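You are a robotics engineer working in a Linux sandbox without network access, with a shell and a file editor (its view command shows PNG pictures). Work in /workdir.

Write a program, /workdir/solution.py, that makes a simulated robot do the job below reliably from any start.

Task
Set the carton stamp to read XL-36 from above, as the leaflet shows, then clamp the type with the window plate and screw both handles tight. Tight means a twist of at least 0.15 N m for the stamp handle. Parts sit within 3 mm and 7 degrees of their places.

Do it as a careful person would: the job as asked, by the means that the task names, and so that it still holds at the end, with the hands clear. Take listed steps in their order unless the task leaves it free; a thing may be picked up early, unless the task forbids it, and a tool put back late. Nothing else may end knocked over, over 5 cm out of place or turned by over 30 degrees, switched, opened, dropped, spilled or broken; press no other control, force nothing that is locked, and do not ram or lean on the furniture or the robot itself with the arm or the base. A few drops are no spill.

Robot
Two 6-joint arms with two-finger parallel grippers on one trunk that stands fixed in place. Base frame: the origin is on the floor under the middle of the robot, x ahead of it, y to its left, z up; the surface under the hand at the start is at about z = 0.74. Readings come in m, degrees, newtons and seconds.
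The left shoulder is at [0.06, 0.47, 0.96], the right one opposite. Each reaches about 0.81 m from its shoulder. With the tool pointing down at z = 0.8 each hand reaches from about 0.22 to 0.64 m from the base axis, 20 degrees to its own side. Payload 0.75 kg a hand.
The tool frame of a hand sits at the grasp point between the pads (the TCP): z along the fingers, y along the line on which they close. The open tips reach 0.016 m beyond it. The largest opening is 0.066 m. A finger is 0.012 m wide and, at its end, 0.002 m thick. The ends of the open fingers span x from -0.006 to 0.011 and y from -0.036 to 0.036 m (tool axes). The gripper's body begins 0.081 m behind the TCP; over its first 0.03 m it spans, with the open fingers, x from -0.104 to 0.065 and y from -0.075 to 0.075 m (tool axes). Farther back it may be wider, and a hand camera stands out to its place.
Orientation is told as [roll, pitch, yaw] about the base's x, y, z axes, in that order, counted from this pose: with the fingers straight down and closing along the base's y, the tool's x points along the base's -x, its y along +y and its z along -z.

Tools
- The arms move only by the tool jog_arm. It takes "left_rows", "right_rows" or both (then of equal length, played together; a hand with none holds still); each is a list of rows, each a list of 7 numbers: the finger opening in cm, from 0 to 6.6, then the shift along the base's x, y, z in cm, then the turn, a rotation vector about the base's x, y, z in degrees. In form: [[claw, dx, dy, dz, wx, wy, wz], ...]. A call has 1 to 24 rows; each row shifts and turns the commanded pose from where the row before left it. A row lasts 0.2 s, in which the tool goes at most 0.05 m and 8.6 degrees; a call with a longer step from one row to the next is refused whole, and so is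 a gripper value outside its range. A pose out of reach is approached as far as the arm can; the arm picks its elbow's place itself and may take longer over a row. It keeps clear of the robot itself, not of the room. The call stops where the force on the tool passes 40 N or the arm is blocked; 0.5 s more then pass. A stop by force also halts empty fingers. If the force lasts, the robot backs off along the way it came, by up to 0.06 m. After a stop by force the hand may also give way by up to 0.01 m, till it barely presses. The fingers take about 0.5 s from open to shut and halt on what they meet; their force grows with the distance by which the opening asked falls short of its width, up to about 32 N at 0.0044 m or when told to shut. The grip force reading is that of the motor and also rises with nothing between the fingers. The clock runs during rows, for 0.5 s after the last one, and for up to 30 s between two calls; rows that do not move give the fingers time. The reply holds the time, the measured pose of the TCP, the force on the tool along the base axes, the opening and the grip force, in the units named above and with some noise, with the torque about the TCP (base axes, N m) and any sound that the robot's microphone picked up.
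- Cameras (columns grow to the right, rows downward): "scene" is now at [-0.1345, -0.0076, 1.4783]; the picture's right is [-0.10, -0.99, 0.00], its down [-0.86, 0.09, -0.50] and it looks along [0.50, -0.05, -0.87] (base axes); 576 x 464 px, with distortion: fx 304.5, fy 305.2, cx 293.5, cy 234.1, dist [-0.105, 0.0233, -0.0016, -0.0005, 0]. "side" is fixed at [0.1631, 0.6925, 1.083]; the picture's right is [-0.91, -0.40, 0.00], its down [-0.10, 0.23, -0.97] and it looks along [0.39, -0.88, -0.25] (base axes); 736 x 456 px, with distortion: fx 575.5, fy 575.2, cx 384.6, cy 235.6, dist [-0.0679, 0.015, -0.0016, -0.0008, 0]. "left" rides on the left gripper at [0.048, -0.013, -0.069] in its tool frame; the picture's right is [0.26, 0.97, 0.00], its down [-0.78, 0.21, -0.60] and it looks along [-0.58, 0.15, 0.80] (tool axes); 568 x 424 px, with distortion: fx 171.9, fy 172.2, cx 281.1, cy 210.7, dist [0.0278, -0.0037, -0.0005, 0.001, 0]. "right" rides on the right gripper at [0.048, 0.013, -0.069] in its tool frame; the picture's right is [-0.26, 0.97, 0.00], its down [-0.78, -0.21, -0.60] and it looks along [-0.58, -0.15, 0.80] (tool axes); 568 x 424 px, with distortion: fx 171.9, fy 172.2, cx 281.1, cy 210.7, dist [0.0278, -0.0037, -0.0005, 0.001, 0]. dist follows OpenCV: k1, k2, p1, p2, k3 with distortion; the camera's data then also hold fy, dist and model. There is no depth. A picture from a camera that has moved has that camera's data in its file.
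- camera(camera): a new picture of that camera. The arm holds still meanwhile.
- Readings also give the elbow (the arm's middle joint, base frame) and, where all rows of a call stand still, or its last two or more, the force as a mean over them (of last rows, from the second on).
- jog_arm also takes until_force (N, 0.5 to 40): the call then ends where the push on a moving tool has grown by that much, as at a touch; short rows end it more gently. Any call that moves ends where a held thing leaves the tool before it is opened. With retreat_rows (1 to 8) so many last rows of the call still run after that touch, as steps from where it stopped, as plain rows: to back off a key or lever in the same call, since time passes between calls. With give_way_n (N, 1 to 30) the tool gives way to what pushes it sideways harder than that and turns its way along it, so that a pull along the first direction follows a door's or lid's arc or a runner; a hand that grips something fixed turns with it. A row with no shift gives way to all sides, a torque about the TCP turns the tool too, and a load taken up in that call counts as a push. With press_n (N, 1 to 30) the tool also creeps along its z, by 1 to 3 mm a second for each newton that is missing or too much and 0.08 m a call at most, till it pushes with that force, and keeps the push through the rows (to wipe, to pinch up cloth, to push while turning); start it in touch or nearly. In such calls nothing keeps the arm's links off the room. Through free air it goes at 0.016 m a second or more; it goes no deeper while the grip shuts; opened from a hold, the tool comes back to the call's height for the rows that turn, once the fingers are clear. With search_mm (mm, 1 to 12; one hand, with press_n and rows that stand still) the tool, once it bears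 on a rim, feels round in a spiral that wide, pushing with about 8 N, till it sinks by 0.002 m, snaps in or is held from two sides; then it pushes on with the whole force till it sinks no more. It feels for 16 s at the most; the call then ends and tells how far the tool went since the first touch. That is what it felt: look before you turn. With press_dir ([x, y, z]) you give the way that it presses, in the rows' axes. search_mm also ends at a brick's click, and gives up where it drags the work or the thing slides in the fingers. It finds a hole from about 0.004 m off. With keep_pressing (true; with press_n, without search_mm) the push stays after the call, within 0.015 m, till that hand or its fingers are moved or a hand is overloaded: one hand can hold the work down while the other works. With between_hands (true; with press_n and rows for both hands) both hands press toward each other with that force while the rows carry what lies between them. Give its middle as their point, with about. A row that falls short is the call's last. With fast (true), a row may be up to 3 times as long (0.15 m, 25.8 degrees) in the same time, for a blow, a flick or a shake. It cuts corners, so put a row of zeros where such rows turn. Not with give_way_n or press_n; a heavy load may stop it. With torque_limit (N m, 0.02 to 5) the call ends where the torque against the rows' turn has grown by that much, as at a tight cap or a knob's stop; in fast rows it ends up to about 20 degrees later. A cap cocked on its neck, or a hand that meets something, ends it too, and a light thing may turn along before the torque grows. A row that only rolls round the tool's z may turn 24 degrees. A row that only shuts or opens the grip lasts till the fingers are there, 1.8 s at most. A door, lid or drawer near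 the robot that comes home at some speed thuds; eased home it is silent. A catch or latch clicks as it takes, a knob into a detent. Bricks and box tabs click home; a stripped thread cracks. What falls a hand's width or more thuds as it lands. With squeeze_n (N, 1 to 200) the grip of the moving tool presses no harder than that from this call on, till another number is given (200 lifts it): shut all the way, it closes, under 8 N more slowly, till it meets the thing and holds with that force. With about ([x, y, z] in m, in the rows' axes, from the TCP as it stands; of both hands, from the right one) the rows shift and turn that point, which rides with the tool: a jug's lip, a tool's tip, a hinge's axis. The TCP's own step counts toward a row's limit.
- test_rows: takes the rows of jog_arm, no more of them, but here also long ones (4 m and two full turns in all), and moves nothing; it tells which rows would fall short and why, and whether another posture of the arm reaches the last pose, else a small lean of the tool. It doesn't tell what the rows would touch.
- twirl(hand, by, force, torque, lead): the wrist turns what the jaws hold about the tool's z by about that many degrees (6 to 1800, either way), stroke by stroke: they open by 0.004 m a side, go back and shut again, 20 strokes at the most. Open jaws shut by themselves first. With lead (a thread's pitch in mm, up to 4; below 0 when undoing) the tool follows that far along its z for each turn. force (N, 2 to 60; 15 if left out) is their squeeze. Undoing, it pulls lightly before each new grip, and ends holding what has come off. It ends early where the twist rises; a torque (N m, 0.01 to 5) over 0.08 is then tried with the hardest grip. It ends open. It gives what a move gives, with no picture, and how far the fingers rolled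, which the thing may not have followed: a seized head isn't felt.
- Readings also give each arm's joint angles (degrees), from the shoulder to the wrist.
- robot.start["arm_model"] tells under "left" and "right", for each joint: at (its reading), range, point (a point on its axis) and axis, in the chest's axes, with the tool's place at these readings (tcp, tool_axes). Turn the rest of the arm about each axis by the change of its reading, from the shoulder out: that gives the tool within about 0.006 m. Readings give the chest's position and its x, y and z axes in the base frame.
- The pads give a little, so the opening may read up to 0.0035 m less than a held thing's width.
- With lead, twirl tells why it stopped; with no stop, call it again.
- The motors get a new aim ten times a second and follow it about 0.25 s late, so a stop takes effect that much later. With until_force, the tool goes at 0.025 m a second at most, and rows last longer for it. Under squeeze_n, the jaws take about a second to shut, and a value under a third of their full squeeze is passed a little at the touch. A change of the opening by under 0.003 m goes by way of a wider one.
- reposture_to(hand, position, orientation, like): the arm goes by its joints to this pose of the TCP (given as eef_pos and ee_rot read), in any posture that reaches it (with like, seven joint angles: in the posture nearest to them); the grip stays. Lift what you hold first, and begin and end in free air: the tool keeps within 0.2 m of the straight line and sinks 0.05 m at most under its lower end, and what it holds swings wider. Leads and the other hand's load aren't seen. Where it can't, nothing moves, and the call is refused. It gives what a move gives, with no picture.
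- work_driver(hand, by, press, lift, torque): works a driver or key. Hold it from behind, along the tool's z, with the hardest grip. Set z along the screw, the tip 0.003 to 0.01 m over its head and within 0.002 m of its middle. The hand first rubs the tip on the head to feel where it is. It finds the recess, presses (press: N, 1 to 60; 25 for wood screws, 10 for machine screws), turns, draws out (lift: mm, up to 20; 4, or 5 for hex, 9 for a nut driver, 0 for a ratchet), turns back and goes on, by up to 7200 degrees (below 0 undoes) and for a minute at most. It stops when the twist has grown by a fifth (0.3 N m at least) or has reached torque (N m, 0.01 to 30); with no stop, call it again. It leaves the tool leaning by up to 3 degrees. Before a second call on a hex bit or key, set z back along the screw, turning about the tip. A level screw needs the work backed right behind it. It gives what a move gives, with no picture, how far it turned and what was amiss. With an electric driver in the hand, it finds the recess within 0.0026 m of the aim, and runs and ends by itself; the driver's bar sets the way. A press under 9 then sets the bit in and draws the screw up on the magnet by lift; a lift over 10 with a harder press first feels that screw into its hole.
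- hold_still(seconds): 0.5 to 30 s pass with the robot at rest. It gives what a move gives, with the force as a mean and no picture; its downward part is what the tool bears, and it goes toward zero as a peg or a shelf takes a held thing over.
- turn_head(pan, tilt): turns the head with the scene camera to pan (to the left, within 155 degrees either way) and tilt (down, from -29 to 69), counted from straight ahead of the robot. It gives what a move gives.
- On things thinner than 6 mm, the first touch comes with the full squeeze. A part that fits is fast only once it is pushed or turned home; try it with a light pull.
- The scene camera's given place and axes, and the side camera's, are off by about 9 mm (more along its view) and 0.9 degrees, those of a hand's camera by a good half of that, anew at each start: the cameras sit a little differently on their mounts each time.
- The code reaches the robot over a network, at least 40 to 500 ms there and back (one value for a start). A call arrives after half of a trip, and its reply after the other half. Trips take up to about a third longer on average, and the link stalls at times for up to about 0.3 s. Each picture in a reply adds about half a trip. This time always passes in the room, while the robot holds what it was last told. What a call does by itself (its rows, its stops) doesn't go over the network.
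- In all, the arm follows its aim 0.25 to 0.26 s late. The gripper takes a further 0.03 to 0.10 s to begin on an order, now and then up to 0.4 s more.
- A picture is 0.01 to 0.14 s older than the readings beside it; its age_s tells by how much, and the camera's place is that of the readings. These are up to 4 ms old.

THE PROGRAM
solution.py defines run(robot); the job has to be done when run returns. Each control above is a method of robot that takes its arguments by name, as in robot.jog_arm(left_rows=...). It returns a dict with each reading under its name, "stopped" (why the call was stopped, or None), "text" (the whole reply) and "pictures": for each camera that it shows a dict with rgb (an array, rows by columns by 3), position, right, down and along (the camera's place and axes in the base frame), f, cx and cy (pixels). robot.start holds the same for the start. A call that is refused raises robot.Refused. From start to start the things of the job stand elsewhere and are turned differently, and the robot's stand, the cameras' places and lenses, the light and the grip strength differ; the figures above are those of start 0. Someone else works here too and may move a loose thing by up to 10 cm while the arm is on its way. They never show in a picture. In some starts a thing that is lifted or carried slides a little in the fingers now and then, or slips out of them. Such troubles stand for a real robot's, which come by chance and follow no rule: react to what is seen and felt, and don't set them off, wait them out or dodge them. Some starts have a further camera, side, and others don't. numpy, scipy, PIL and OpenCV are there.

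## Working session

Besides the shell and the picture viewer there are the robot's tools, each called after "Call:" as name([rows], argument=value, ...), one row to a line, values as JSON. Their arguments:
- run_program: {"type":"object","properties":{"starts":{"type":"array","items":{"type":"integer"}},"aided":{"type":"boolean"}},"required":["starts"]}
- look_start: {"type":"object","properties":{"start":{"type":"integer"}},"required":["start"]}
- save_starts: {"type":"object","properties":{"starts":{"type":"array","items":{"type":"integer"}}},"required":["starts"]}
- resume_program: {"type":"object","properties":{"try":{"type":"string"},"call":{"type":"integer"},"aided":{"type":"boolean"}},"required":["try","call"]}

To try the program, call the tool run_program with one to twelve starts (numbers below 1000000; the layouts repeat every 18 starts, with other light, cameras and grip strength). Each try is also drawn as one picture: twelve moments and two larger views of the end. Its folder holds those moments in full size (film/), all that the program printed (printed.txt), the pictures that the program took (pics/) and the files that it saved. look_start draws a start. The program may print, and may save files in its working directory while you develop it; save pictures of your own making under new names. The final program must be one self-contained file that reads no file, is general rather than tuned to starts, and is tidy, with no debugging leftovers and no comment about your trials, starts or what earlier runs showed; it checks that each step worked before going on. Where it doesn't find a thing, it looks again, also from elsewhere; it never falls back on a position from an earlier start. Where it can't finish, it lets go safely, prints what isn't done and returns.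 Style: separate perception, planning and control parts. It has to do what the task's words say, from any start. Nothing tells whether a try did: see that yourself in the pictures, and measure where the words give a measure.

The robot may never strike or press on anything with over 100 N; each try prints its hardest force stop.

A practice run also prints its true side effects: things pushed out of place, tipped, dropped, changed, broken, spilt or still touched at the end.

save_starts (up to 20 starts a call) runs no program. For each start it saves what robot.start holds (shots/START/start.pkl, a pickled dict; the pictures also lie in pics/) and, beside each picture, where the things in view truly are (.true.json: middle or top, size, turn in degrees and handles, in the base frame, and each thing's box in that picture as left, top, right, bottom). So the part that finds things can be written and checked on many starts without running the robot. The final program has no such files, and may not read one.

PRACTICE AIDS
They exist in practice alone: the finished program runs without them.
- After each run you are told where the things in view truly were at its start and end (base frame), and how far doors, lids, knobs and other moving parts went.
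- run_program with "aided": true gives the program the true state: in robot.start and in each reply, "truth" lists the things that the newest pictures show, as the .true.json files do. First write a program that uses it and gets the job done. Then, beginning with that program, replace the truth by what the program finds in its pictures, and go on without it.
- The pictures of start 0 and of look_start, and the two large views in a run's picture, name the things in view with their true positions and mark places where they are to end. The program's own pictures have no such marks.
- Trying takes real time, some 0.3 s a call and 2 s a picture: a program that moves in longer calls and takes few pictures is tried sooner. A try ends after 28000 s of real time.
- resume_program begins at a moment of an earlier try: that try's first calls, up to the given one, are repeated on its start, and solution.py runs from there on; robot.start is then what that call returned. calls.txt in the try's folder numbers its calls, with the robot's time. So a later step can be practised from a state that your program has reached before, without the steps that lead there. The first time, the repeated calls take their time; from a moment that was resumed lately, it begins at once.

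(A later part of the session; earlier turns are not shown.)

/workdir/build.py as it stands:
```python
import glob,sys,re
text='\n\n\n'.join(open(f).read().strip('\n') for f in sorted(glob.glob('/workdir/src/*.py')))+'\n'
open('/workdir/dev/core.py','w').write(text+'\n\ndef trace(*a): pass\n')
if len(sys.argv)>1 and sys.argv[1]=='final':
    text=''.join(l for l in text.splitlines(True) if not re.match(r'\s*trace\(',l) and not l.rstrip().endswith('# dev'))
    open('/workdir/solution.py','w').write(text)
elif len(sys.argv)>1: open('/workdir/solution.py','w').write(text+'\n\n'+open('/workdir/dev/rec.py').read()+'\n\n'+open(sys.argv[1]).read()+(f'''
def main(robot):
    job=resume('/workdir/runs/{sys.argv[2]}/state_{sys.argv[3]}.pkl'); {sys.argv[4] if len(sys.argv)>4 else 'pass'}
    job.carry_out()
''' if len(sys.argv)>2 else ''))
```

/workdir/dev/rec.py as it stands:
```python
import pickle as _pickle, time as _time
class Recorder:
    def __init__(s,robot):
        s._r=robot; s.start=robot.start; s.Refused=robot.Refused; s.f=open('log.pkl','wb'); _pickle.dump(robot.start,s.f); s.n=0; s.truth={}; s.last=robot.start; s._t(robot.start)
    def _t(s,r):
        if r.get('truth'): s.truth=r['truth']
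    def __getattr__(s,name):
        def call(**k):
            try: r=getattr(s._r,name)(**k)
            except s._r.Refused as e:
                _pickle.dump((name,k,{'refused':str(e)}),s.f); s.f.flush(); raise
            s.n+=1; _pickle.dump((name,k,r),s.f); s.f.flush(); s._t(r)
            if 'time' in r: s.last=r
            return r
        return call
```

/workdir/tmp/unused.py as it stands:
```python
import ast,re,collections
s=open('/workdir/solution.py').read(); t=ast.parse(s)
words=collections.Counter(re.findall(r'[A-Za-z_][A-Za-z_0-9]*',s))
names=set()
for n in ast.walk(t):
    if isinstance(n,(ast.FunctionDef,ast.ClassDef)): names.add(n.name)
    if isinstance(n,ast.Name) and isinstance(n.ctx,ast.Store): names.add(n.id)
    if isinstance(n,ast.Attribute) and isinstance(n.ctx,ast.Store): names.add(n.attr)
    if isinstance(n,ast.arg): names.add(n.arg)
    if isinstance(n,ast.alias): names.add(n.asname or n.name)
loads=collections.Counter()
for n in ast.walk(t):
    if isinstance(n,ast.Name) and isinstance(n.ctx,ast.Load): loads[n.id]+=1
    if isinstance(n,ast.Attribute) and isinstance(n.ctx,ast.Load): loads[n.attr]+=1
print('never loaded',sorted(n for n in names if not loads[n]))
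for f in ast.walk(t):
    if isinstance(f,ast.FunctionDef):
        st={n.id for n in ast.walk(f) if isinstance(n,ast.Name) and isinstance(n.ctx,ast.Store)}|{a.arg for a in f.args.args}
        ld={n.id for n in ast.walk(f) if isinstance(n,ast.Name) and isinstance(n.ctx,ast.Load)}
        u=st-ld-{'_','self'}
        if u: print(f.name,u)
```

```bash
cd /workdir; cat src/c_vision.py
```

```text
# ======================================================================================
# Perception: pictures, outline fitting and the calibration of the arms
# ======================================================================================

def sample(image, pixels):
    """The image at fractional pixels."""
    flat = pixels.reshape(-1, 2).astype(np.float32)
    grid = np.resize(flat, (len(flat) // 512 + 1, 512, 2))
    values = cv2.remap(image, grid, None, cv2.INTER_LINEAR, borderMode=cv2.BORDER_REPLICATE)
    return values.reshape((-1,) + image.shape[2:])[:len(flat)].reshape(
        pixels.shape[:-1] + image.shape[2:])


def correlation(a, b):
    a, b = a - a.mean(), b - b.mean()
    return float((a * b).sum() / (np.sqrt((a * a).sum() * (b * b).sum()) + 1e-9))


def contrast_of(changes, polarity):
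    """The strength of colour changes across edges; signed where the brighter side is known."""
    return np.where(polarity == 0, np.linalg.norm(changes, axis=-1), changes.sum(-1) * polarity / np.sqrt(3))


class View:
    """A picture together with the lens and the pose of its camera."""

    def __init__(self, picture):
        self.image = np.asarray(picture["rgb"], np.float32)
        self.size = np.array(self.image.shape[1::-1])
        self.focal = np.array([picture["f"], picture.get("fy", picture["f"])])
        self.centre = np.array([picture["cx"], picture["cy"]])
        self.distortion = np.array(picture.get("dist", np.zeros(5)), float)
        left, _, right = np.linalg.svd(np.array([picture[key] for key in ("right", "down", "along")]))
        self.stated = shift(picture["position"])
        self.stated[:3, :3] = (left @ right).T
        self.pose = self.stated
        self.free = np.ones(self.image.shape[:2], np.uint8)
        self.grey = self.image.mean(-1) + 5
        red, blue = self.image[..., 0], self.image[..., 2]
        self.warmth = cv2.GaussianBlur((red - blue) / (self.image.sum(-1) + 30), (0, 0), 1)

    @property
    def eye(self):
        return self.pose[:3, 3]

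    def local(self, points):
        return (points - self.eye) @ self.pose[:3, :3]

    def lens(self, local):
        """Pixels of points given in the camera's frame."""
        depth = np.maximum(local[..., 2], 1e-3)
        x, y = local[..., 0] / depth, local[..., 1] / depth
        k1, k2, p1, p2, k3 = self.distortion
        square = np.minimum(x * x + y * y, 5.0)
        stretch = 1 + square * (k1 + square * (k2 + square * k3))
        return np.stack([x * stretch + 2 * p1 * x * y + p2 * (square + 2 * x * x),
                         y * stretch + 2 * p2 * x * y + p1 * (square + 2 * y * y)],
                        -1) * self.focal + self.centre

    def project(self, points):
        return self.lens(self.local(points))

    def shows(self, points, past_fingers=True):
        """Whether each point lies in the picture and, if asked, clear of the fingers."""
        local = self.local(points)
        pixels = self.lens(local)
        inside = (local[..., 2] > 0.01) & ((pixels > 3) & (pixels < self.size - 4)).all(-1)
        index = np.clip(pixels + 0.5, 0, self.size - 1).astype(int)
        return inside & (self.free[index[..., 1], index[..., 0]] > 0) if past_fingers else inside

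    def on_level(self, pixels, height):
        """Where the lines of sight through the pixels meet a level plane."""
        matrix = np.array([[self.focal[0], 0, self.centre[0]], [0, self.focal[1], self.centre[1]],
                           [0, 0, 1]])
        flat = cv2.undistortPoints(np.array(pixels, float, order="C").reshape(-1, 1, 2), matrix, self.distortion)
        rays = np.c_[flat[:, 0], np.ones(len(flat))] @ self.pose[:3, :3].T
        return self.eye + rays * ((height - self.eye[2]) / np.minimum(rays[:, 2:], -1e-3))

    def paint(self, mask, piece, rim):
        """Clears the mask where a convex piece, given in the camera's frame, is seen."""
        if (piece[:, 2] > 0).any():
            corners = cv2.convexHull(np.clip(self.lens(piece), -4000, 4000).round().astype(np.int32))
            cv2.fillConvexPoly(mask, corners, 0)
            cv2.polylines(mask, [corners], True, 0, 2 * rim + 1)

    def cover(self, pieces):
        """Marks the pixels of the fingers, given in the camera's frame, as not free."""
        for piece in pieces:
            self.paint(self.free, piece, 2)

    def visible(self, shape, pose, screens):
        """The part of a shape's outline that this view shows, in the shape's own frame."""
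        eye = carry(invert(pose), self.eye)
        outline = shape.outline(eye)
        outline = outline[self.shows(carry(pose, outline.points))]
        outline = outline[~screened(shape.solids, eye, outline.points)]
        return outline[~screened(screens, self.eye, carry(pose, outline.points))]

    def draw(self, outline):
        """The pixels of an outline, the steps along it, its normals and the side of them that is brighter."""
        points, pixels = outline.points, self.project(outline.points)
        along = self.project(points + outline.steps / 2) - self.project(points - outline.steps / 2)
        normals = unit(along)[:, ::-1] * (-1, 1)
        polarity = np.sign(((self.project(points + outline.brighter * 1e-4) - pixels) * normals).sum(1))
        return pixels, along, normals, polarity

    def find_edges(self, outline, reach):
        """Looks across an expected outline for edges; gives their pixels, normals and weights."""
        pixels, along, normals, polarity = self.draw(outline)
        spacing, offsets = np.linalg.norm(along, axis=1), np.arange(-reach - 1, reach + 1.01, 0.5)
        profiles = sample(self.image, pixels[:, None, None] + normals[:, None, None] * offsets[:, None, None]
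                          + unit(along)[:, None, None] * np.array([[-0.8], [0], [0.8]])).mean(2)
        contrast = contrast_of(profiles[:, 2:] - profiles[:, :-2], polarity[:, None])
        before, middle, after = contrast[:, :-2], contrast[:, 1:-1], contrast[:, 2:]
        offsets = offsets[2:-2]
        merit = (np.clip(middle, 0, 60) * ((middle > before) & (middle >= after))
                 * np.exp(-0.5 * (offsets / (0.8 * reach)) ** 2))
        best = np.arange(len(pixels)), merit.argmax(1)
        bend = np.minimum(before[best] - 2 * middle[best] + after[best], -1e-6)
        found = offsets[best[1]] + np.clip(0.25 * (before[best] - after[best]) / bend, -0.5, 0.5)
        strength = np.clip((middle[best] - 4) / 20, 0, 1) * (merit[best] > 0)
        return pixels + normals * found[:, None], normals, strength, np.minimum(spacing / 3, 1)


class Fit:
    """A shape's pose, refined until its outline lies on the edges of some pictures.

    It is held to the likeliest pose, or else to its first one, by the spreads at the pivot.
    """

    PIXEL_NOISE = 0.6

    def __init__(self, shape, pose, views, spread, reaches, screens=(), pivot=None, likeliest=None):
        self.pose, self.start = pose, pose if likeliest is None else likeliest
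        self.pivot = pose[:3, 3].copy() if pivot is None else pivot
        self.stiffness = np.diag(spread ** -2.0) if np.ndim(spread) == 1 else np.linalg.inv(spread)
        self.information = np.zeros((6, 6))
        self.matched = self.expected = self.share = 0.0
        for reach in reaches:
            matches = [self._match(shape, view, reach, screens) for view in views]
            matches = [match for match in matches if match]
            if not matches:
                return
            for _ in range(3):
                self._improve(matches, reach)

    @property
    def merit(self):
        """By how much the outline that is found exceeds the outline that is missing."""
        return 2 * self.matched - self.expected

    def _match(self, shape, view, reach, screens):
        outline = view.visible(shape, self.pose, screens)
        if len(outline.points) < 6:
            return None
        return (view, outline.points) + view.find_edges(outline.carried(self.pose), reach)

    def _improve(self, matches, reach):
        information, pull = np.zeros((6, 6)), np.zeros(6)
        self.matched = self.expected = 0.0
        for view, points, edges, normals, strength, density in matches:
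            points = carry(self.pose, points)
            local = view.local(points)
            misses = ((view.lens(local) - edges) * normals).sum(1)
            slope = normals * view.focal / local[:, 2:]
            slope = np.c_[slope, -(slope * local[:, :2]).sum(1) / local[:, 2]] @ view.pose[:3, :3].T
            slope = np.c_[slope, np.cross(points - self.pivot, slope)]
            weights = strength * density / (1 + (misses / (0.3 * reach)) ** 2) ** 2 / self.PIXEL_NOISE ** 2
            information += slope.T @ (slope * weights[:, None])
            pull += slope.T @ (weights * misses)
            self.matched += density[(abs(misses) < 0.8) & (strength > 0.2)].sum()
            self.expected += density.sum()
        pull += self.stiffness @ gap(self.pose, self.start, self.pivot)
        self.pose = nudge(self.pose, -np.linalg.solve(information + self.stiffness, pull), self.pivot)
        self.information, self.share = information, self.matched / self.expected


def scan_level(shape, pose, view, screens):
    """The few poses that put an outline on the strongest edges, among slight level shifts and turns of one."""
    outline = view.visible(shape, pose, screens)
    if len(outline.points) < 6:
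        return []
    lengths = np.cumsum(np.linalg.norm(outline.steps, axis=1))
    outline = outline[np.searchsorted(lengths, np.linspace(0, lengths[-1], 150))]
    _, _, normals, polarity = view.draw(outline.carried(pose))
    shifts = shift(np.mgrid[-16:17:2, -16:17:2, 0:1].reshape(3, -1).T * MM)
    poses = (shifts[:, None] @ pose @ spin(Z, np.arange(-5, 6) * 1.5 * DEG)).reshape(-1, 4, 4)
    before, after = (sample(view.image, view.project(carry(poses, outline.points)) + side * normals)
                     for side in both(1.3))
    return list(poses[np.argsort(contrast_of(after - before, polarity).clip(-40, 40).sum(1))[-3:]])


def align_by_colour(view, landmarks, doubt, count):
    """Poses, within the doubt round that of a view, that put the board's colours into place."""
    points, warmth = landmarks.colour_chart()
    start, root, draws = view.pose, np.linalg.cholesky(doubt), np.random.default_rng(0)

    def disagreement(step):
        view.pose = nudge(start, root @ step)
        seen = view.shows(points)
        if seen.sum() < 50:
            return 1
        return 0.002 * step @ step - correlation(sample(view.warmth, view.project(points[seen])), warmth[seen])

    best = np.zeros((count, 6))
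    for width in (1.3, 0.5, 0.2):
        steps = np.vstack([best, np.repeat(best, 300 // count, 0) + width * draws.normal(size=(300, 6))])
        best = np.array(sorted(steps, key=disagreement)[:count])
    view.pose = start
    return [nudge(start, root @ step) for step in best]


def spot_frame(view, xs, ys, height):
    """The level pose, within these bounds and at this height, that fits the frame's blue best."""
    cell = 3 * MM
    grid = np.moveaxis(np.mgrid[slice(*xs, cell), slice(*ys, cell), height + FRAME_TOP:1][..., 0], 0, -1)
    shown = view.shows(grid)
    plan = sample(view.warmth, view.project(grid))
    plan = np.where(shown, plan, plan[shown].mean() if shown.any() else 0).astype(np.float32)
    patch = np.moveaxis(np.mgrid[-36:37, -36:37, 0:1][..., 0], 0, -1) * cell
    finds = []
    for yaw in np.arange(-75, 76, 3) * DEG:
        blue = FRAME.covers(carry(spin(Z, -yaw), patch))
        scores = cv2.matchTemplate(plan, -blue.astype(np.float32), cv2.TM_CCOEFF)
        row, column = np.unravel_index(scores.argmax(), scores.shape)
        finds.append((scores.max() / blue.sum(), yaw, tuple(grid[row + 36, column + 36])))
    _, yaw, middle = max(finds)
    return shift(middle - FRAME_TOP * Z) @ spin(Z, yaw)


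def find_board(view):
    """The board's pose in the base frame, from a view that shows all of it; or None."""
    height = TABLE_HEIGHT + BOARD_THICKNESS
    guess = spot_frame(view, (0.15, 0.8), both(0.55), height)
    fit = Fit(Landmarks(np.eye(4)), guess, [view], spreads(15, (1, 1, 3)), (4, 3, 2, 1.5))
    if fit.share < 0.3 or fit.matched < 50:
        return None
    middle = view.on_level(view.project(fit.pose[:3, 3]), height)[0]
    return shift(middle) @ turn_of(levelled(fit.pose))


class Calibration:
    """Where a hand and its camera truly are, given what the arm's joints read.

    Its errors are the zeros of the six joints, the pose of the shoulder and that of the camera
    on the hand. They are fitted to all camera poses that pictures of the board have given.
    """

    DOUBT = np.r_[np.array([1, 1, 1, 4, 4, 4]) * DEG, spreads((20, 20, 8), (0.6, 0.6, 1.5)), spreads(7, 0.5)]
    SCATTER = spreads(0.2, 0.04)

    def __init__(self, chain, shoulder, mount):
        self.chain, self.nominal_shoulder, self.nominal_mount = chain, shoulder, mount
        self.sightings, self.seen_mount = [], None
        self.covariance = np.diag(self.DOUBT ** 2)
        self._adopt(np.zeros(18))

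    def _adopt(self, errors):
        self.errors, self.zeros = errors, errors[:6]
        self.shoulder = nudge(self.nominal_shoulder, errors[6:12])
        self.mount = nudge(self.nominal_mount, errors[12:])

    def tool(self, joints):
        return self.shoulder @ self.chain.tool(joints + self.zeros)

    def joints(self, tool):
        return self.chain.joints(invert(self.shoulder) @ tool) - self.zeros

    def jacobian(self, joints, point):
        return self.chain.jacobian(joints + self.zeros, point, self.shoulder)

    def _camera(self, joints):
        """The camera's pose and how it changes with each error."""
        tool = self.tool(joints)
        camera = tool @ self.mount
        slope = np.zeros((6, 18))
        slope[:, :6] = self.jacobian(joints, self.mount[:3, 3])
        slope[:, 6:12] = np.eye(6)
        slope[:3, 9:12] = np.cross(np.eye(3), camera[:3, 3] - self.shoulder[:3, 3]).T
        slope[:3, 12:15] = slope[3:, 15:] = tool[:3, :3]
        return camera, slope

    def _refit(self):
        for _ in range(2):
            information = np.diag(self.DOUBT ** -2.0)
            pull = -information @ self.errors
            for joints, seen, weight in self.sightings:
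                camera, slope = self._camera(joints)
                miss = gap(seen, camera)
                weight = weight / (1 + miss @ weight @ miss / 60) if len(self.sightings) > 3 else weight
                information += slope.T @ weight @ slope
                pull += slope.T @ weight @ miss
            if self.seen_mount:
                seen, weight = self.seen_mount
                information[12:, 12:] += weight
                pull[12:] += weight @ gap(seen, self.mount)
            self.covariance = np.linalg.inv(information)
            self._adopt(self.errors + self.covariance @ pull)

    def learn_mount(self, views, opening):
        """Finds the camera's pose on the hand from the edges of the empty fingers."""
        fingers, contrast = Fingertips(opening), 0
        edges, shifts = fingers.edges[::3], np.mgrid[-17:18, -17:18, -17:18].reshape(3, -1).T * MM
        for view in views:
            view.pose = self.nominal_mount
            outside, inside = (sample(view.grey, view.project(edges.points + side * edges.brighter + shifts[:, None]))
                               for side in both(-0.8 * MM))
            contrast += np.clip(np.log(outside / inside), -0.2, 0.7).sum(1)
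        fit = Fit(fingers, shift(shifts[contrast.argmax()]), views, spreads(7, 0.5), (3, 2, 1.5), (),
                  views[0].eye, np.eye(4))
        if fit.share > 0.7:
            self.seen_mount = invert(fit.pose) @ self.nominal_mount, blurred(fit.information, spreads(0.3, 0.3))
            self._refit()
        return self.seen_mount is not None

    def forget(self, joints):
        """Drops what was learnt from the picture taken in this posture."""
        self.sightings = [sighting for sighting in self.sightings if sighting[0] is not joints]
        self._refit()

    def _expect(self, view, joints):
        """Gives a view the pose that the joints tell; returns the doubt about it."""
        view.pose, slope = self._camera(joints)
        return 2 * slope @ self.covariance @ slope.T + np.diag(spreads(1, 0.2) ** 2)

    @staticmethod
    def _fit_near(landmarks, view, doubt, screens):
        """The fit of fixed things to a view whose pose is known to within a few millimetres."""
        fit = Fit(landmarks, np.eye(4), [view], doubt, (3, 3, 2, 1.5), screens, view.eye)
        if fit.share > 0.88:
            return fit
        aside = max((Fit(landmarks, shift(4 * MM * way), [view], doubt + np.diag(spreads(4, 0.4) ** 2),
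                         (4, 3, 2, 1.5), screens, view.eye, np.eye(4)) for way in (X, -X, Y, -Y)),
                    key=lambda fit: fit.merit)
        return aside if aside.merit > fit.merit + 15 else fit

    def glance(self, view, joints, screens):
        """Gives a hand camera's view a pose that does not rest on where the frame is."""
        fit = self._fit_near(BOARD, view, self._expect(view, joints) / 4, screens)
        if fit.share > 0.5:
            view.pose = invert(fit.pose) @ view.pose

    def locate(self, view, joints, landmarks, screens):
        """Gives a hand camera's view its true pose and learns from it; tells if that worked."""
        doubt = self._expect(view, joints)
        camera = view.pose
        fit = self._fit_near(landmarks, view, doubt, screens)
        if len(self.sightings) < 3 or (fit.share < 0.65 and fit.expected > 200):
            doubt = doubt + np.diag(spreads(4, 1) ** 2)
            fit = max([fit] + [Fit(landmarks, camera @ invert(guess), [view], 2 * doubt, (6, 4, 3, 3, 2, 1.5),
                                   screens, view.eye, np.eye(4))
                               for guess in [camera] + align_by_colour(view, landmarks, doubt, 10)],
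                      key=lambda fit: fit.matched)
        if fit.share < 0.55 or fit.matched < (25 if len(self.sightings) > 2 else 120):
            return False
        view.pose = invert(fit.pose) @ camera
        self.sightings.append((joints, view.pose, blurred(fit.information, self.SCATTER)))
        self._refit()
        return True


def blurred(information, scatter):
    """The information that is left when an independent scatter is added."""
    return information @ np.linalg.inv(np.eye(6) + np.diag(scatter ** 2) @ information)
```

```bash
cd /workdir; python build.py final; rm -rf tmp/src_039; cp -r src tmp/src_039; awk 'length>120' solution.py; python tmp/unused.py; grep -n "trace\|# dev\|pickle\|open(\|truth\|__import__" solution.py; grep -n "#" solution.py | grep -v "=====" ; python -c "import ast;ast.parse(open('solution.py').read())"; wc solution.py; cp solution.py tmp/final_039.py
```

```text
never loaded ['_', '__add__', '__getitem__', 'run']
outline {'eye'}
outline {'eye'}
outline {'eye'}
33:# Geometry
167:# Models: the arms, the board and the parts
629:# Perception: pictures, outline fitting and the calibration of the arms
995:# Perception: finding the parts
1388:# Planning: reach, clearance, viewpoints and routes
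1525:# Planning: grasps, regrasps and turning strokes
1762:# Control: the soft arms
1952:# Control: looking, picking up and setting down
2283:# The job
  2472  14716 123276 solution.py
```

Call:
run_program(starts=[500,501,502,503,504,505,506,507,508,509,510,511])

```text
start 500: the program ran to its end; ended at 1159 s after 528 calls; force stops 0; side effects: none; picture: runs/039_start500/film.png
truly, at the start (base frame, m): letter x type middle [0.516, -0.313, 0.756], turned 91.0 degrees; letter l type middle [0.608, 0.059, 0.767], turned -92.0 degrees; dash type middle [0.415, -0.059, 0.767], turned -126.0 degrees; figure three type middle [0.359, 0.103, 0.756], turned -86.0 degrees; figure six type middle [0.462, 0.255, 0.754], turned 172.0 degrees; window plate middle [0.64, -0.09, 0.763], turned -90.0 degrees; stamp handle middle [0.461, 0.05, 0.775], turned -87.0 degrees; stamp handle middle [0.39, -0.293, 0.764], turned 124.0 degrees; figure two type middle [0.455, 0.12, 0.767], turned -90.0 degrees; figure four type middle [0.535, 0.12, 0.767], turned -90.0 degrees; stamp frame middle [0.52, -0.02, 0.775], turned -90.0 degrees; stamp board middle [0.54, -0.02, 0.75], turned -90.0 degrees; letter m type middle [0.615, 0.12, 0.767], turned -90.0 degrees
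truly, at the end (base frame, m): letter x type middle [0.523, 0.016, 0.767], turned 89.0 degrees; letter l type middle [0.523, -0.004, 0.767], turned -91.0 degrees; dash type middle [0.523, -0.02, 0.767], turned -91.0 degrees; figure three type middle [0.523, -0.036, 0.767], turned -91.0 degrees; figure six type middle [0.522, -0.056, 0.767], turned -91.0 degrees; window plate middle [0.523, -0.021, 0.785], turned -91.0 degrees; stamp handle middle [0.523, 0.05, 0.812], turned -71.0 degrees; stamp handle middle [0.522, -0.091, 0.812], turned -113.0 degrees; figure two type middle [0.456, 0.12, 0.767], turned -90.0 degrees

start 501: the program ran to its end; ended at 1294 s after 565 calls; force stops 0; side effects: none; picture: runs/039_start501/film.png
truly, at the start (base frame, m): letter x type middle [0.517, -0.262, 0.767], turned 116.0 degrees; letter l type middle [0.684, 0.25, 0.756], turned 6.0 degrees; dash type middle [0.476, -0.312, 0.756], turned -111.0 degrees; figure three type middle [0.58, -0.034, 0.767], turned 168.0 degrees; figure six type middle [0.486, 0.214, 0.767], turned -161.0 degrees; window plate middle [0.64, -0.09, 0.763], turned -90.0 degrees; stamp handle middle [0.262, -0.113, 0.755], turned 86.0 degrees; stamp handle middle [0.383, -0.23, 0.775], turned -33.0 degrees; figure two type middle [0.455, 0.12, 0.767], turned -90.0 degrees; figure four type middle [0.535, 0.12, 0.767], turned -90.0 degrees; stamp frame middle [0.52, -0.02, 0.775], turned -90.0 degrees; stamp board middle [0.54, -0.02, 0.75], turned -90.0 degrees; letter m type middle [0.615, 0.12, 0.767], turned -90.0 degrees
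truly, at the end (base frame, m): letter x type middle [0.521, 0.016, 0.767], turned -91.0 degrees; letter l type middle [0.52, -0.004, 0.767], turned -91.0 degrees; dash type middle [0.52, -0.019, 0.767], turned -91.0 degrees; figure three type middle [0.52, -0.035, 0.767], turned -91.0 degrees; figure six type middle [0.519, -0.056, 0.767], turned -91.0 degrees; window plate middle [0.521, -0.019, 0.785], turned -91.0 degrees; stamp handle middle [0.519, -0.09, 0.812], turned -153.0 degrees; stamp handle middle [0.521, 0.05, 0.812], turned 40.0 degrees; figure two type middle [0.456, 0.12, 0.767], turned -90.0 degrees

start 502: the program ran to its end; ended at 1136 s after 574 calls; force stops 0; side effects: none; picture: runs/039_start502/film.png
truly, at the start (base frame, m): letter x type middle [0.419, -0.081, 0.767], turned 77.0 degrees; letter l type middle [0.588, 0.06, 0.767], turned -114.0 degrees; dash type middle [0.575, -0.276, 0.756], turned 68.0 degrees; figure three type middle [0.56, 0.278, 0.756], turned 178.0 degrees; figure six type middle [0.424, 0.24, 0.756], turned 93.0 degrees; window plate middle [0.64, -0.09, 0.763], turned -90.0 degrees; stamp handle middle [0.418, -0.029, 0.775], turned 139.0 degrees; stamp handle middle [0.519, -0.32, 0.764], turned -166.0 degrees; figure two type middle [0.455, 0.12, 0.767], turned -90.0 degrees; figure four type middle [0.535, 0.12, 0.767], turned -90.0 degrees; stamp frame middle [0.52, -0.02, 0.775], turned -90.0 degrees; letter m type middle [0.615, 0.12, 0.767], turned -90.0 degrees; stamp board middle [0.54, -0.02, 0.75], turned -90.0 degrees
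truly, at the end (base frame, m): letter x type middle [0.522, 0.016, 0.767], turned 88.0 degrees; letter l type middle [0.521, -0.004, 0.767], turned -92.0 degrees; dash type middle [0.521, -0.02, 0.767], turned 88.0 degrees; figure three type middle [0.52, -0.036, 0.767], turned -92.0 degrees; figure six type middle [0.52, -0.056, 0.767], turned -92.0 degrees; window plate middle [0.521, -0.021, 0.785], turned -92.0 degrees; stamp handle middle [0.522, 0.05, 0.812], turned 51.0 degrees; stamp handle middle [0.519, -0.09, 0.812], turned -17.0 degrees; figure two type middle [0.456, 0.12, 0.767], turned -90.0 degrees

start 503: the program ran to its end; ended at 1311 s after 609 calls; force stops 0; side effects: none; picture: runs/039_start503/film.png
truly, at the start (base frame, m): letter x type middle [0.469, -0.238, 0.767], turned -105.0 degrees; letter l type middle [0.386, 0.153, 0.767], turned -34.0 degrees; dash type middle [0.406, -0.207, 0.767], turned 70.0 degrees; figure three type middle [0.488, 0.21, 0.756], turned -58.0 degrees; figure six type middle [0.718, 0.203, 0.754], turned 129.0 degrees; window plate middle [0.64, -0.14, 0.763], turned -90.0 degrees; stamp handle middle [0.361, -0.037, 0.764], turned -124.0 degrees; stamp handle middle [0.547, -0.371, 0.764], turned -100.0 degrees; figure two type middle [0.455, 0.07, 0.767], turned -90.0 degrees; figure four type middle [0.535, 0.07, 0.767], turned -90.0 degrees; stamp frame middle [0.52, -0.07, 0.775], turned -90.0 degrees; stamp board middle [0.54, -0.07, 0.75], turned -90.0 degrees; letter m type middle [0.615, 0.07, 0.767], turned -90.0 degrees
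truly, at the end (base frame, m): letter x type middle [0.52, -0.033, 0.767], turned 90.0 degrees; letter l type middle [0.52, -0.053, 0.767], turned -90.0 degrees; dash type middle [0.52, -0.068, 0.767], turned 90.0 degrees; figure three type middle [0.52, -0.084, 0.767], turned -90.0 degrees; figure six type middle [0.52, -0.104, 0.767], turned -90.0 degrees; window plate middle [0.521, -0.07, 0.785], turned -90.0 degrees; stamp handle middle [0.52, -0.139, 0.812], turned 93.0 degrees; stamp handle middle [0.52, 0.001, 0.812], turned -81.0 degrees

start 504: the program ran to its end; ended at 1266 s after 584 calls; force stops 0; side effects: none; picture: runs/039_start504/film.png
truly, at the start (base frame, m): letter x type middle [0.446, 0.059, 0.767], turned 155.0 degrees; letter l type middle [0.637, 0.067, 0.767], turned -38.0 degrees; dash type middle [0.459, -0.103, 0.767], turned 97.0 degrees; figure three type middle [0.389, 0.217, 0.767], turned 41.0 degrees; figure six type middle [0.519, 0.259, 0.756], turned 48.0 degrees; window plate middle [0.64, -0.09, 0.763], turned -90.0 degrees; stamp handle middle [0.525, -0.284, 0.764], turned -86.0 degrees; stamp handle middle [0.493, -0.22, 0.775], turned 104.0 degrees; figure two type middle [0.455, 0.12, 0.767], turned -90.0 degrees; figure four type middle [0.535, 0.12, 0.767], turned -90.0 degrees; stamp frame middle [0.52, -0.02, 0.775], turned -90.0 degrees; stamp board middle [0.54, -0.02, 0.75], turned -90.0 degrees; letter m type middle [0.615, 0.12, 0.767], turned -90.0 degrees
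truly, at the end (base frame, m): letter x type middle [0.521, 0.017, 0.767], turned 90.0 degrees; letter l type middle [0.52, -0.003, 0.767], turned -90.0 degrees; dash type middle [0.52, -0.018, 0.767], turned 89.0 degrees; figure three type middle [0.521, -0.034, 0.767], turned -91.0 degrees; figure six type middle [0.52, -0.054, 0.767], turned -91.0 degrees; window plate middle [0.521, -0.019, 0.785], turned -90.0 degrees; stamp handle middle [0.52, -0.089, 0.812], turned -122.0 degrees; stamp handle middle [0.521, 0.051, 0.812], turned -153.0 degrees; figure two type middle [0.456, 0.12, 0.767], turned -90.0 degrees

start 505: the program ran to its end; ended at 1277 s after 627 calls; force stops 0; side effects: none; picture: runs/039_start505/film.png
truly, at the start (base frame, m): letter x type middle [0.4, -0.032, 0.767], turned 131.0 degrees; letter l type middle [0.647, 0.207, 0.756], turned -127.0 degrees; dash type middle [0.389, -0.121, 0.767], turned -47.0 degrees; figure three type middle [0.46, 0.225, 0.756], turned -32.0 degrees; figure six type middle [0.409, 0.173, 0.767], turned 100.0 degrees; window plate middle [0.64, -0.14, 0.763], turned -90.0 degrees; stamp handle middle [0.577, -0.222, 0.775], turned 111.0 degrees; stamp handle middle [0.292, -0.239, 0.755], turned -16.0 degrees; figure two type middle [0.455, 0.07, 0.767], turned -90.0 degrees; figure four type middle [0.535, 0.07, 0.767], turned -90.0 degrees; stamp frame middle [0.52, -0.07, 0.775], turned -90.0 degrees; letter m type middle [0.615, 0.07, 0.767], turned -90.0 degrees; stamp board middle [0.54, -0.07, 0.75], turned -90.0 degrees
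truly, at the end (base frame, m): letter x type middle [0.521, -0.032, 0.767], turned -91.0 degrees; letter l type middle [0.521, -0.052, 0.767], turned -91.0 degrees; dash type middle [0.52, -0.067, 0.767], turned -91.0 degrees; figure three type middle [0.52, -0.083, 0.767], turned -92.0 degrees; figure six type middle [0.519, -0.103, 0.767], turned -92.0 degrees; window plate middle [0.521, -0.069, 0.785], turned -91.0 degrees; stamp handle middle [0.522, 0.002, 0.812], turned 92.0 degrees; stamp handle middle [0.518, -0.138, 0.812], turned 76.0 degrees

start 506: the program ran to its end; ended at 1311 s after 545 calls; force stops 0; side effects: none; picture: runs/039_start506/film.png
truly, at the start (base frame, m): letter x type middle [0.389, -0.068, 0.767], turned 73.0 degrees; letter l type middle [0.415, -0.145, 0.767], turned 13.0 degrees; dash type middle [0.357, -0.116, 0.756], turned -45.0 degrees; figure three type middle [0.658, 0.15, 0.756], turned 171.0 degrees; figure six type middle [0.385, 0.15, 0.756], turned -85.0 degrees; window plate middle [0.64, -0.19, 0.763], turned -90.0 degrees; stamp handle middle [0.383, 0.009, 0.775], turned 72.0 degrees; stamp handle middle [0.393, -0.235, 0.775], turned -10.0 degrees; figure two type middle [0.455, 0.02, 0.767], turned -90.0 degrees; stamp frame middle [0.52, -0.12, 0.775], turned -90.0 degrees; figure four type middle [0.535, 0.02, 0.767], turned -90.0 degrees; stamp board middle [0.54, -0.12, 0.75], turned -90.0 degrees
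truly, at the end (base frame, m): letter x type middle [0.517, -0.082, 0.767], turned 90.0 degrees; letter l type middle [0.517, -0.102, 0.767], turned -90.0 degrees; dash type middle [0.517, -0.117, 0.767], turned 90.0 degrees; figure three type middle [0.517, -0.133, 0.767], turned -90.0 degrees; figure six type middle [0.517, -0.153, 0.767], turned -90.0 degrees; window plate middle [0.518, -0.118, 0.785], turned -90.0 degrees; stamp handle middle [0.516, -0.188, 0.812], turned -72.0 degrees; stamp handle middle [0.517, -0.048, 0.812], turned -63.0 degrees

start 507: the program ran to its end; ended at 1040 s after 487 calls; force stops 0; side effects: none; picture: runs/039_start507/film.png
truly, at the start (base frame, m): letter x type middle [0.573, -0.419, 0.756], turned 123.0 degrees; letter l type middle [0.389, -0.074, 0.767], turned -51.0 degrees; dash type middle [0.444, -0.289, 0.767], turned -84.0 degrees; figure three type middle [0.677, -0.064, 0.767], turned 77.0 degrees; figure six type middle [0.469, 0.154, 0.756], turned 143.0 degrees; window plate middle [0.64, -0.19, 0.763], turned -90.0 degrees; stamp handle middle [0.393, -0.323, 0.775], turned -4.0 degrees; stamp handle middle [0.408, -0.481, 0.755], turned -32.0 degrees; figure two type middle [0.455, 0.02, 0.767], turned -90.0 degrees; figure four type middle [0.535, 0.02, 0.767], turned -90.0 degrees; stamp frame middle [0.52, -0.12, 0.775], turned -90.0 degrees; stamp board middle [0.54, -0.12, 0.75], turned -90.0 degrees; letter m type middle [0.615, 0.02, 0.767], turned -90.0 degrees
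truly, at the end (base frame, m): letter x type middle [0.52, -0.082, 0.767], turned 89.0 degrees; letter l type middle [0.52, -0.102, 0.767], turned -91.0 degrees; dash type middle [0.52, -0.118, 0.767], turned 89.0 degrees; figure three type middle [0.52, -0.134, 0.767], turned -91.0 degrees; figure six type middle [0.519, -0.154, 0.767], turned -91.0 degrees; window plate middle [0.52, -0.118, 0.785], turned -91.0 degrees; stamp handle middle [0.521, -0.049, 0.812], turned -10.0 degrees; stamp handle middle [0.519, -0.189, 0.812], turned 164.0 degrees

start 508: the program ran to its end; ended at 1017 s after 503 calls; force stops 0; side effects: none; picture: runs/039_start508/film.png
truly, at the start (base frame, m): letter x type middle [0.421, -0.261, 0.767], turned -139.0 degrees; letter l type middle [0.42, -0.081, 0.767], turned 45.0 degrees; dash type middle [0.528, -0.182, 0.767], turned 112.0 degrees; figure three type middle [0.361, 0.217, 0.756], turned -159.0 degrees; figure six type middle [0.414, 0.047, 0.767], turned -83.0 degrees; window plate middle [0.64, -0.09, 0.763], turned -90.0 degrees; stamp handle middle [0.483, -0.309, 0.764], turned -154.0 degrees; stamp handle middle [0.63, -0.253, 0.775], turned -160.0 degrees; figure two type middle [0.455, 0.12, 0.767], turned -90.0 degrees; stamp frame middle [0.52, -0.02, 0.775], turned -90.0 degrees; stamp board middle [0.54, -0.02, 0.75], turned -90.0 degrees; figure four type middle [0.535, 0.12, 0.767], turned -90.0 degrees; letter m type middle [0.615, 0.12, 0.767], turned -90.0 degrees
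truly, at the end (base frame, m): letter x type middle [0.523, 0.016, 0.767], turned 88.0 degrees; letter l type middle [0.523, -0.004, 0.767], turned -92.0 degrees; dash type middle [0.522, -0.02, 0.767], turned 88.0 degrees; figure three type middle [0.522, -0.036, 0.767], turned -92.0 degrees; figure six type middle [0.521, -0.055, 0.767], turned -92.0 degrees; window plate middle [0.523, -0.021, 0.785], turned -92.0 degrees; stamp handle middle [0.525, 0.05, 0.812], turned -77.0 degrees; stamp handle middle [0.52, -0.09, 0.812], turned 21.0 degrees; figure two type middle [0.456, 0.12, 0.767], turned -90.0 degrees

start 509: the program ran to its end; ended at 1213 s after 564 calls; force stops 0; side effects: none; picture: runs/039_start509/film.png
truly, at the start (base frame, m): letter x type middle [0.427, -0.112, 0.767], turned -63.0 degrees; letter l type middle [0.47, 0.242, 0.756], turned -50.0 degrees; dash type middle [0.467, -0.316, 0.746], turned 37.0 degrees; figure three type middle [0.397, 0.138, 0.767], turned -105.0 degrees; figure six type middle [0.41, 0.058, 0.767], turned 68.0 degrees; window plate middle [0.64, -0.09, 0.763], turned -90.0 degrees; stamp handle middle [0.539, -0.255, 0.775], turned 134.0 degrees; stamp handle middle [0.365, -0.121, 0.764], turned 25.0 degrees; figure two type middle [0.455, 0.12, 0.767], turned -90.0 degrees; stamp frame middle [0.52, -0.02, 0.775], turned -90.0 degrees; figure four type middle [0.535, 0.12, 0.767], turned -90.0 degrees; stamp board middle [0.54, -0.02, 0.75], turned -90.0 degrees; letter m type middle [0.615, 0.12, 0.767], turned -90.0 degrees
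truly, at the end (base frame, m): letter x type middle [0.523, 0.016, 0.767], turned 88.0 degrees; letter l type middle [0.522, -0.004, 0.767], turned -92.0 degrees; dash type middle [0.522, -0.019, 0.767], turned -92.0 degrees; figure three type middle [0.521, -0.035, 0.767], turned -92.0 degrees; figure six type middle [0.521, -0.056, 0.767], turned -92.0 degrees; window plate middle [0.522, -0.021, 0.785], turned -92.0 degrees; stamp handle middle [0.52, -0.09, 0.812], turned 62.0 degrees; stamp handle middle [0.523, 0.05, 0.812], turned -29.0 degrees; figure two type middle [0.456, 0.12, 0.767], turned -90.0 degrees

start 510: the program ran to its end; ended at 1203 s after 578 calls; force stops 0; side effects: none; picture: runs/039_start510/film.png
truly, at the start (base frame, m): letter x type middle [0.582, -0.024, 0.767], turned 140.0 degrees; letter l type middle [0.591, 0.275, 0.756], turned -175.0 degrees; dash type middle [0.495, -0.28, 0.756], turned -93.0 degrees; figure three type middle [0.366, 0.222, 0.756], turned 89.0 degrees; figure six type middle [0.403, 0.096, 0.767], turned 34.0 degrees; window plate middle [0.64, -0.09, 0.763], turned -90.0 degrees; stamp handle middle [0.399, -0.054, 0.775], turned -159.0 degrees; stamp handle middle [0.362, -0.238, 0.764], turned -4.0 degrees; figure two type middle [0.455, 0.12, 0.767], turned -90.0 degrees; figure four type middle [0.535, 0.12, 0.767], turned -90.0 degrees; stamp frame middle [0.52, -0.02, 0.775], turned -90.0 degrees; stamp board middle [0.54, -0.02, 0.75], turned -90.0 degrees; letter m type middle [0.615, 0.12, 0.767], turned -90.0 degrees
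truly, at the end (base frame, m): letter x type middle [0.522, 0.016, 0.767], turned 89.0 degrees; letter l type middle [0.522, -0.004, 0.767], turned -91.0 degrees; dash type middle [0.522, -0.02, 0.767], turned 89.0 degrees; figure three type middle [0.522, -0.036, 0.767], turned -91.0 degrees; figure six type middle [0.521, -0.055, 0.767], turned -91.0 degrees; window plate middle [0.522, -0.021, 0.785], turned -91.0 degrees; stamp handle middle [0.523, 0.05, 0.812], turned -141.0 degrees; stamp handle middle [0.521, -0.09, 0.812], turned 114.0 degrees; figure two type middle [0.456, 0.12, 0.767], turned -90.0 degrees

start 511: the program ran to its end; ended at 1231 s after 574 calls; force stops 0; side effects: none; picture: runs/039_start511/film.png
truly, at the start (base frame, m): letter x type middle [0.587, -0.139, 0.767], turned -35.0 degrees; letter l type middle [0.356, -0.084, 0.756], turned -123.0 degrees; dash type middle [0.623, -0.356, 0.746], turned -9.0 degrees; figure three type middle [0.486, 0.226, 0.756], turned 115.0 degrees; figure six type middle [0.386, 0.042, 0.767], turned -141.0 degrees; window plate middle [0.64, -0.14, 0.763], turned -90.0 degrees; stamp handle middle [0.419, -0.17, 0.775], turned 161.0 degrees; stamp handle middle [0.254, -0.329, 0.755], turned 109.0 degrees; figure two type middle [0.455, 0.07, 0.767], turned -90.0 degrees; figure four type middle [0.535, 0.07, 0.767], turned -90.0 degrees; stamp frame middle [0.52, -0.07, 0.775], turned -90.0 degrees; stamp board middle [0.54, -0.07, 0.75], turned -90.0 degrees; letter m type middle [0.615, 0.07, 0.767], turned -90.0 degrees
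truly, at the end (base frame, m): letter x type middle [0.522, -0.033, 0.767], turned 91.0 degrees; letter l type middle [0.522, -0.053, 0.767], turned -89.0 degrees; dash type middle [0.523, -0.069, 0.767], turned 91.0 degrees; figure three type middle [0.523, -0.085, 0.767], turned -89.0 degrees; figure six type middle [0.523, -0.105, 0.767], turned -89.0 degrees; window plate middle [0.523, -0.069, 0.785], turned -89.0 degrees; stamp handle middle [0.521, 0.0, 0.812], turned 68.0 degrees; stamp handle middle [0.524, -0.14, 0.812], turned 120.0 degrees
```

```bash
cd /workdir; cmp solution.py tmp/final_039.py && echo same; wc solution.py; ls runs | tail -15; for f in runs/039_*/printed.txt; do echo "$f $(wc -c < $f)"; done
```

```text
same
  2472  14716 123276 solution.py
038_start327
038_start328
038_start329
039_start500
039_start501
039_start502
039_start503
039_start504
039_start505
039_start506
039_start507
039_start508
039_start509
039_start510
039_start511
runs/039_start500/printed.txt 0
runs/039_start501/printed.txt 0
runs/039_start502/printed.txt 0
runs/039_start503/printed.txt 0
runs/039_start504/printed.txt 0
runs/039_start505/printed.txt 0
runs/039_start506/printed.txt 0
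runs/039_start507/printed.txt 0
runs/039_start508/printed.txt 0
runs/039_start509/printed.txt 0
runs/039_start510/printed.txt 0
runs/039_start511/printed.txt 0
```

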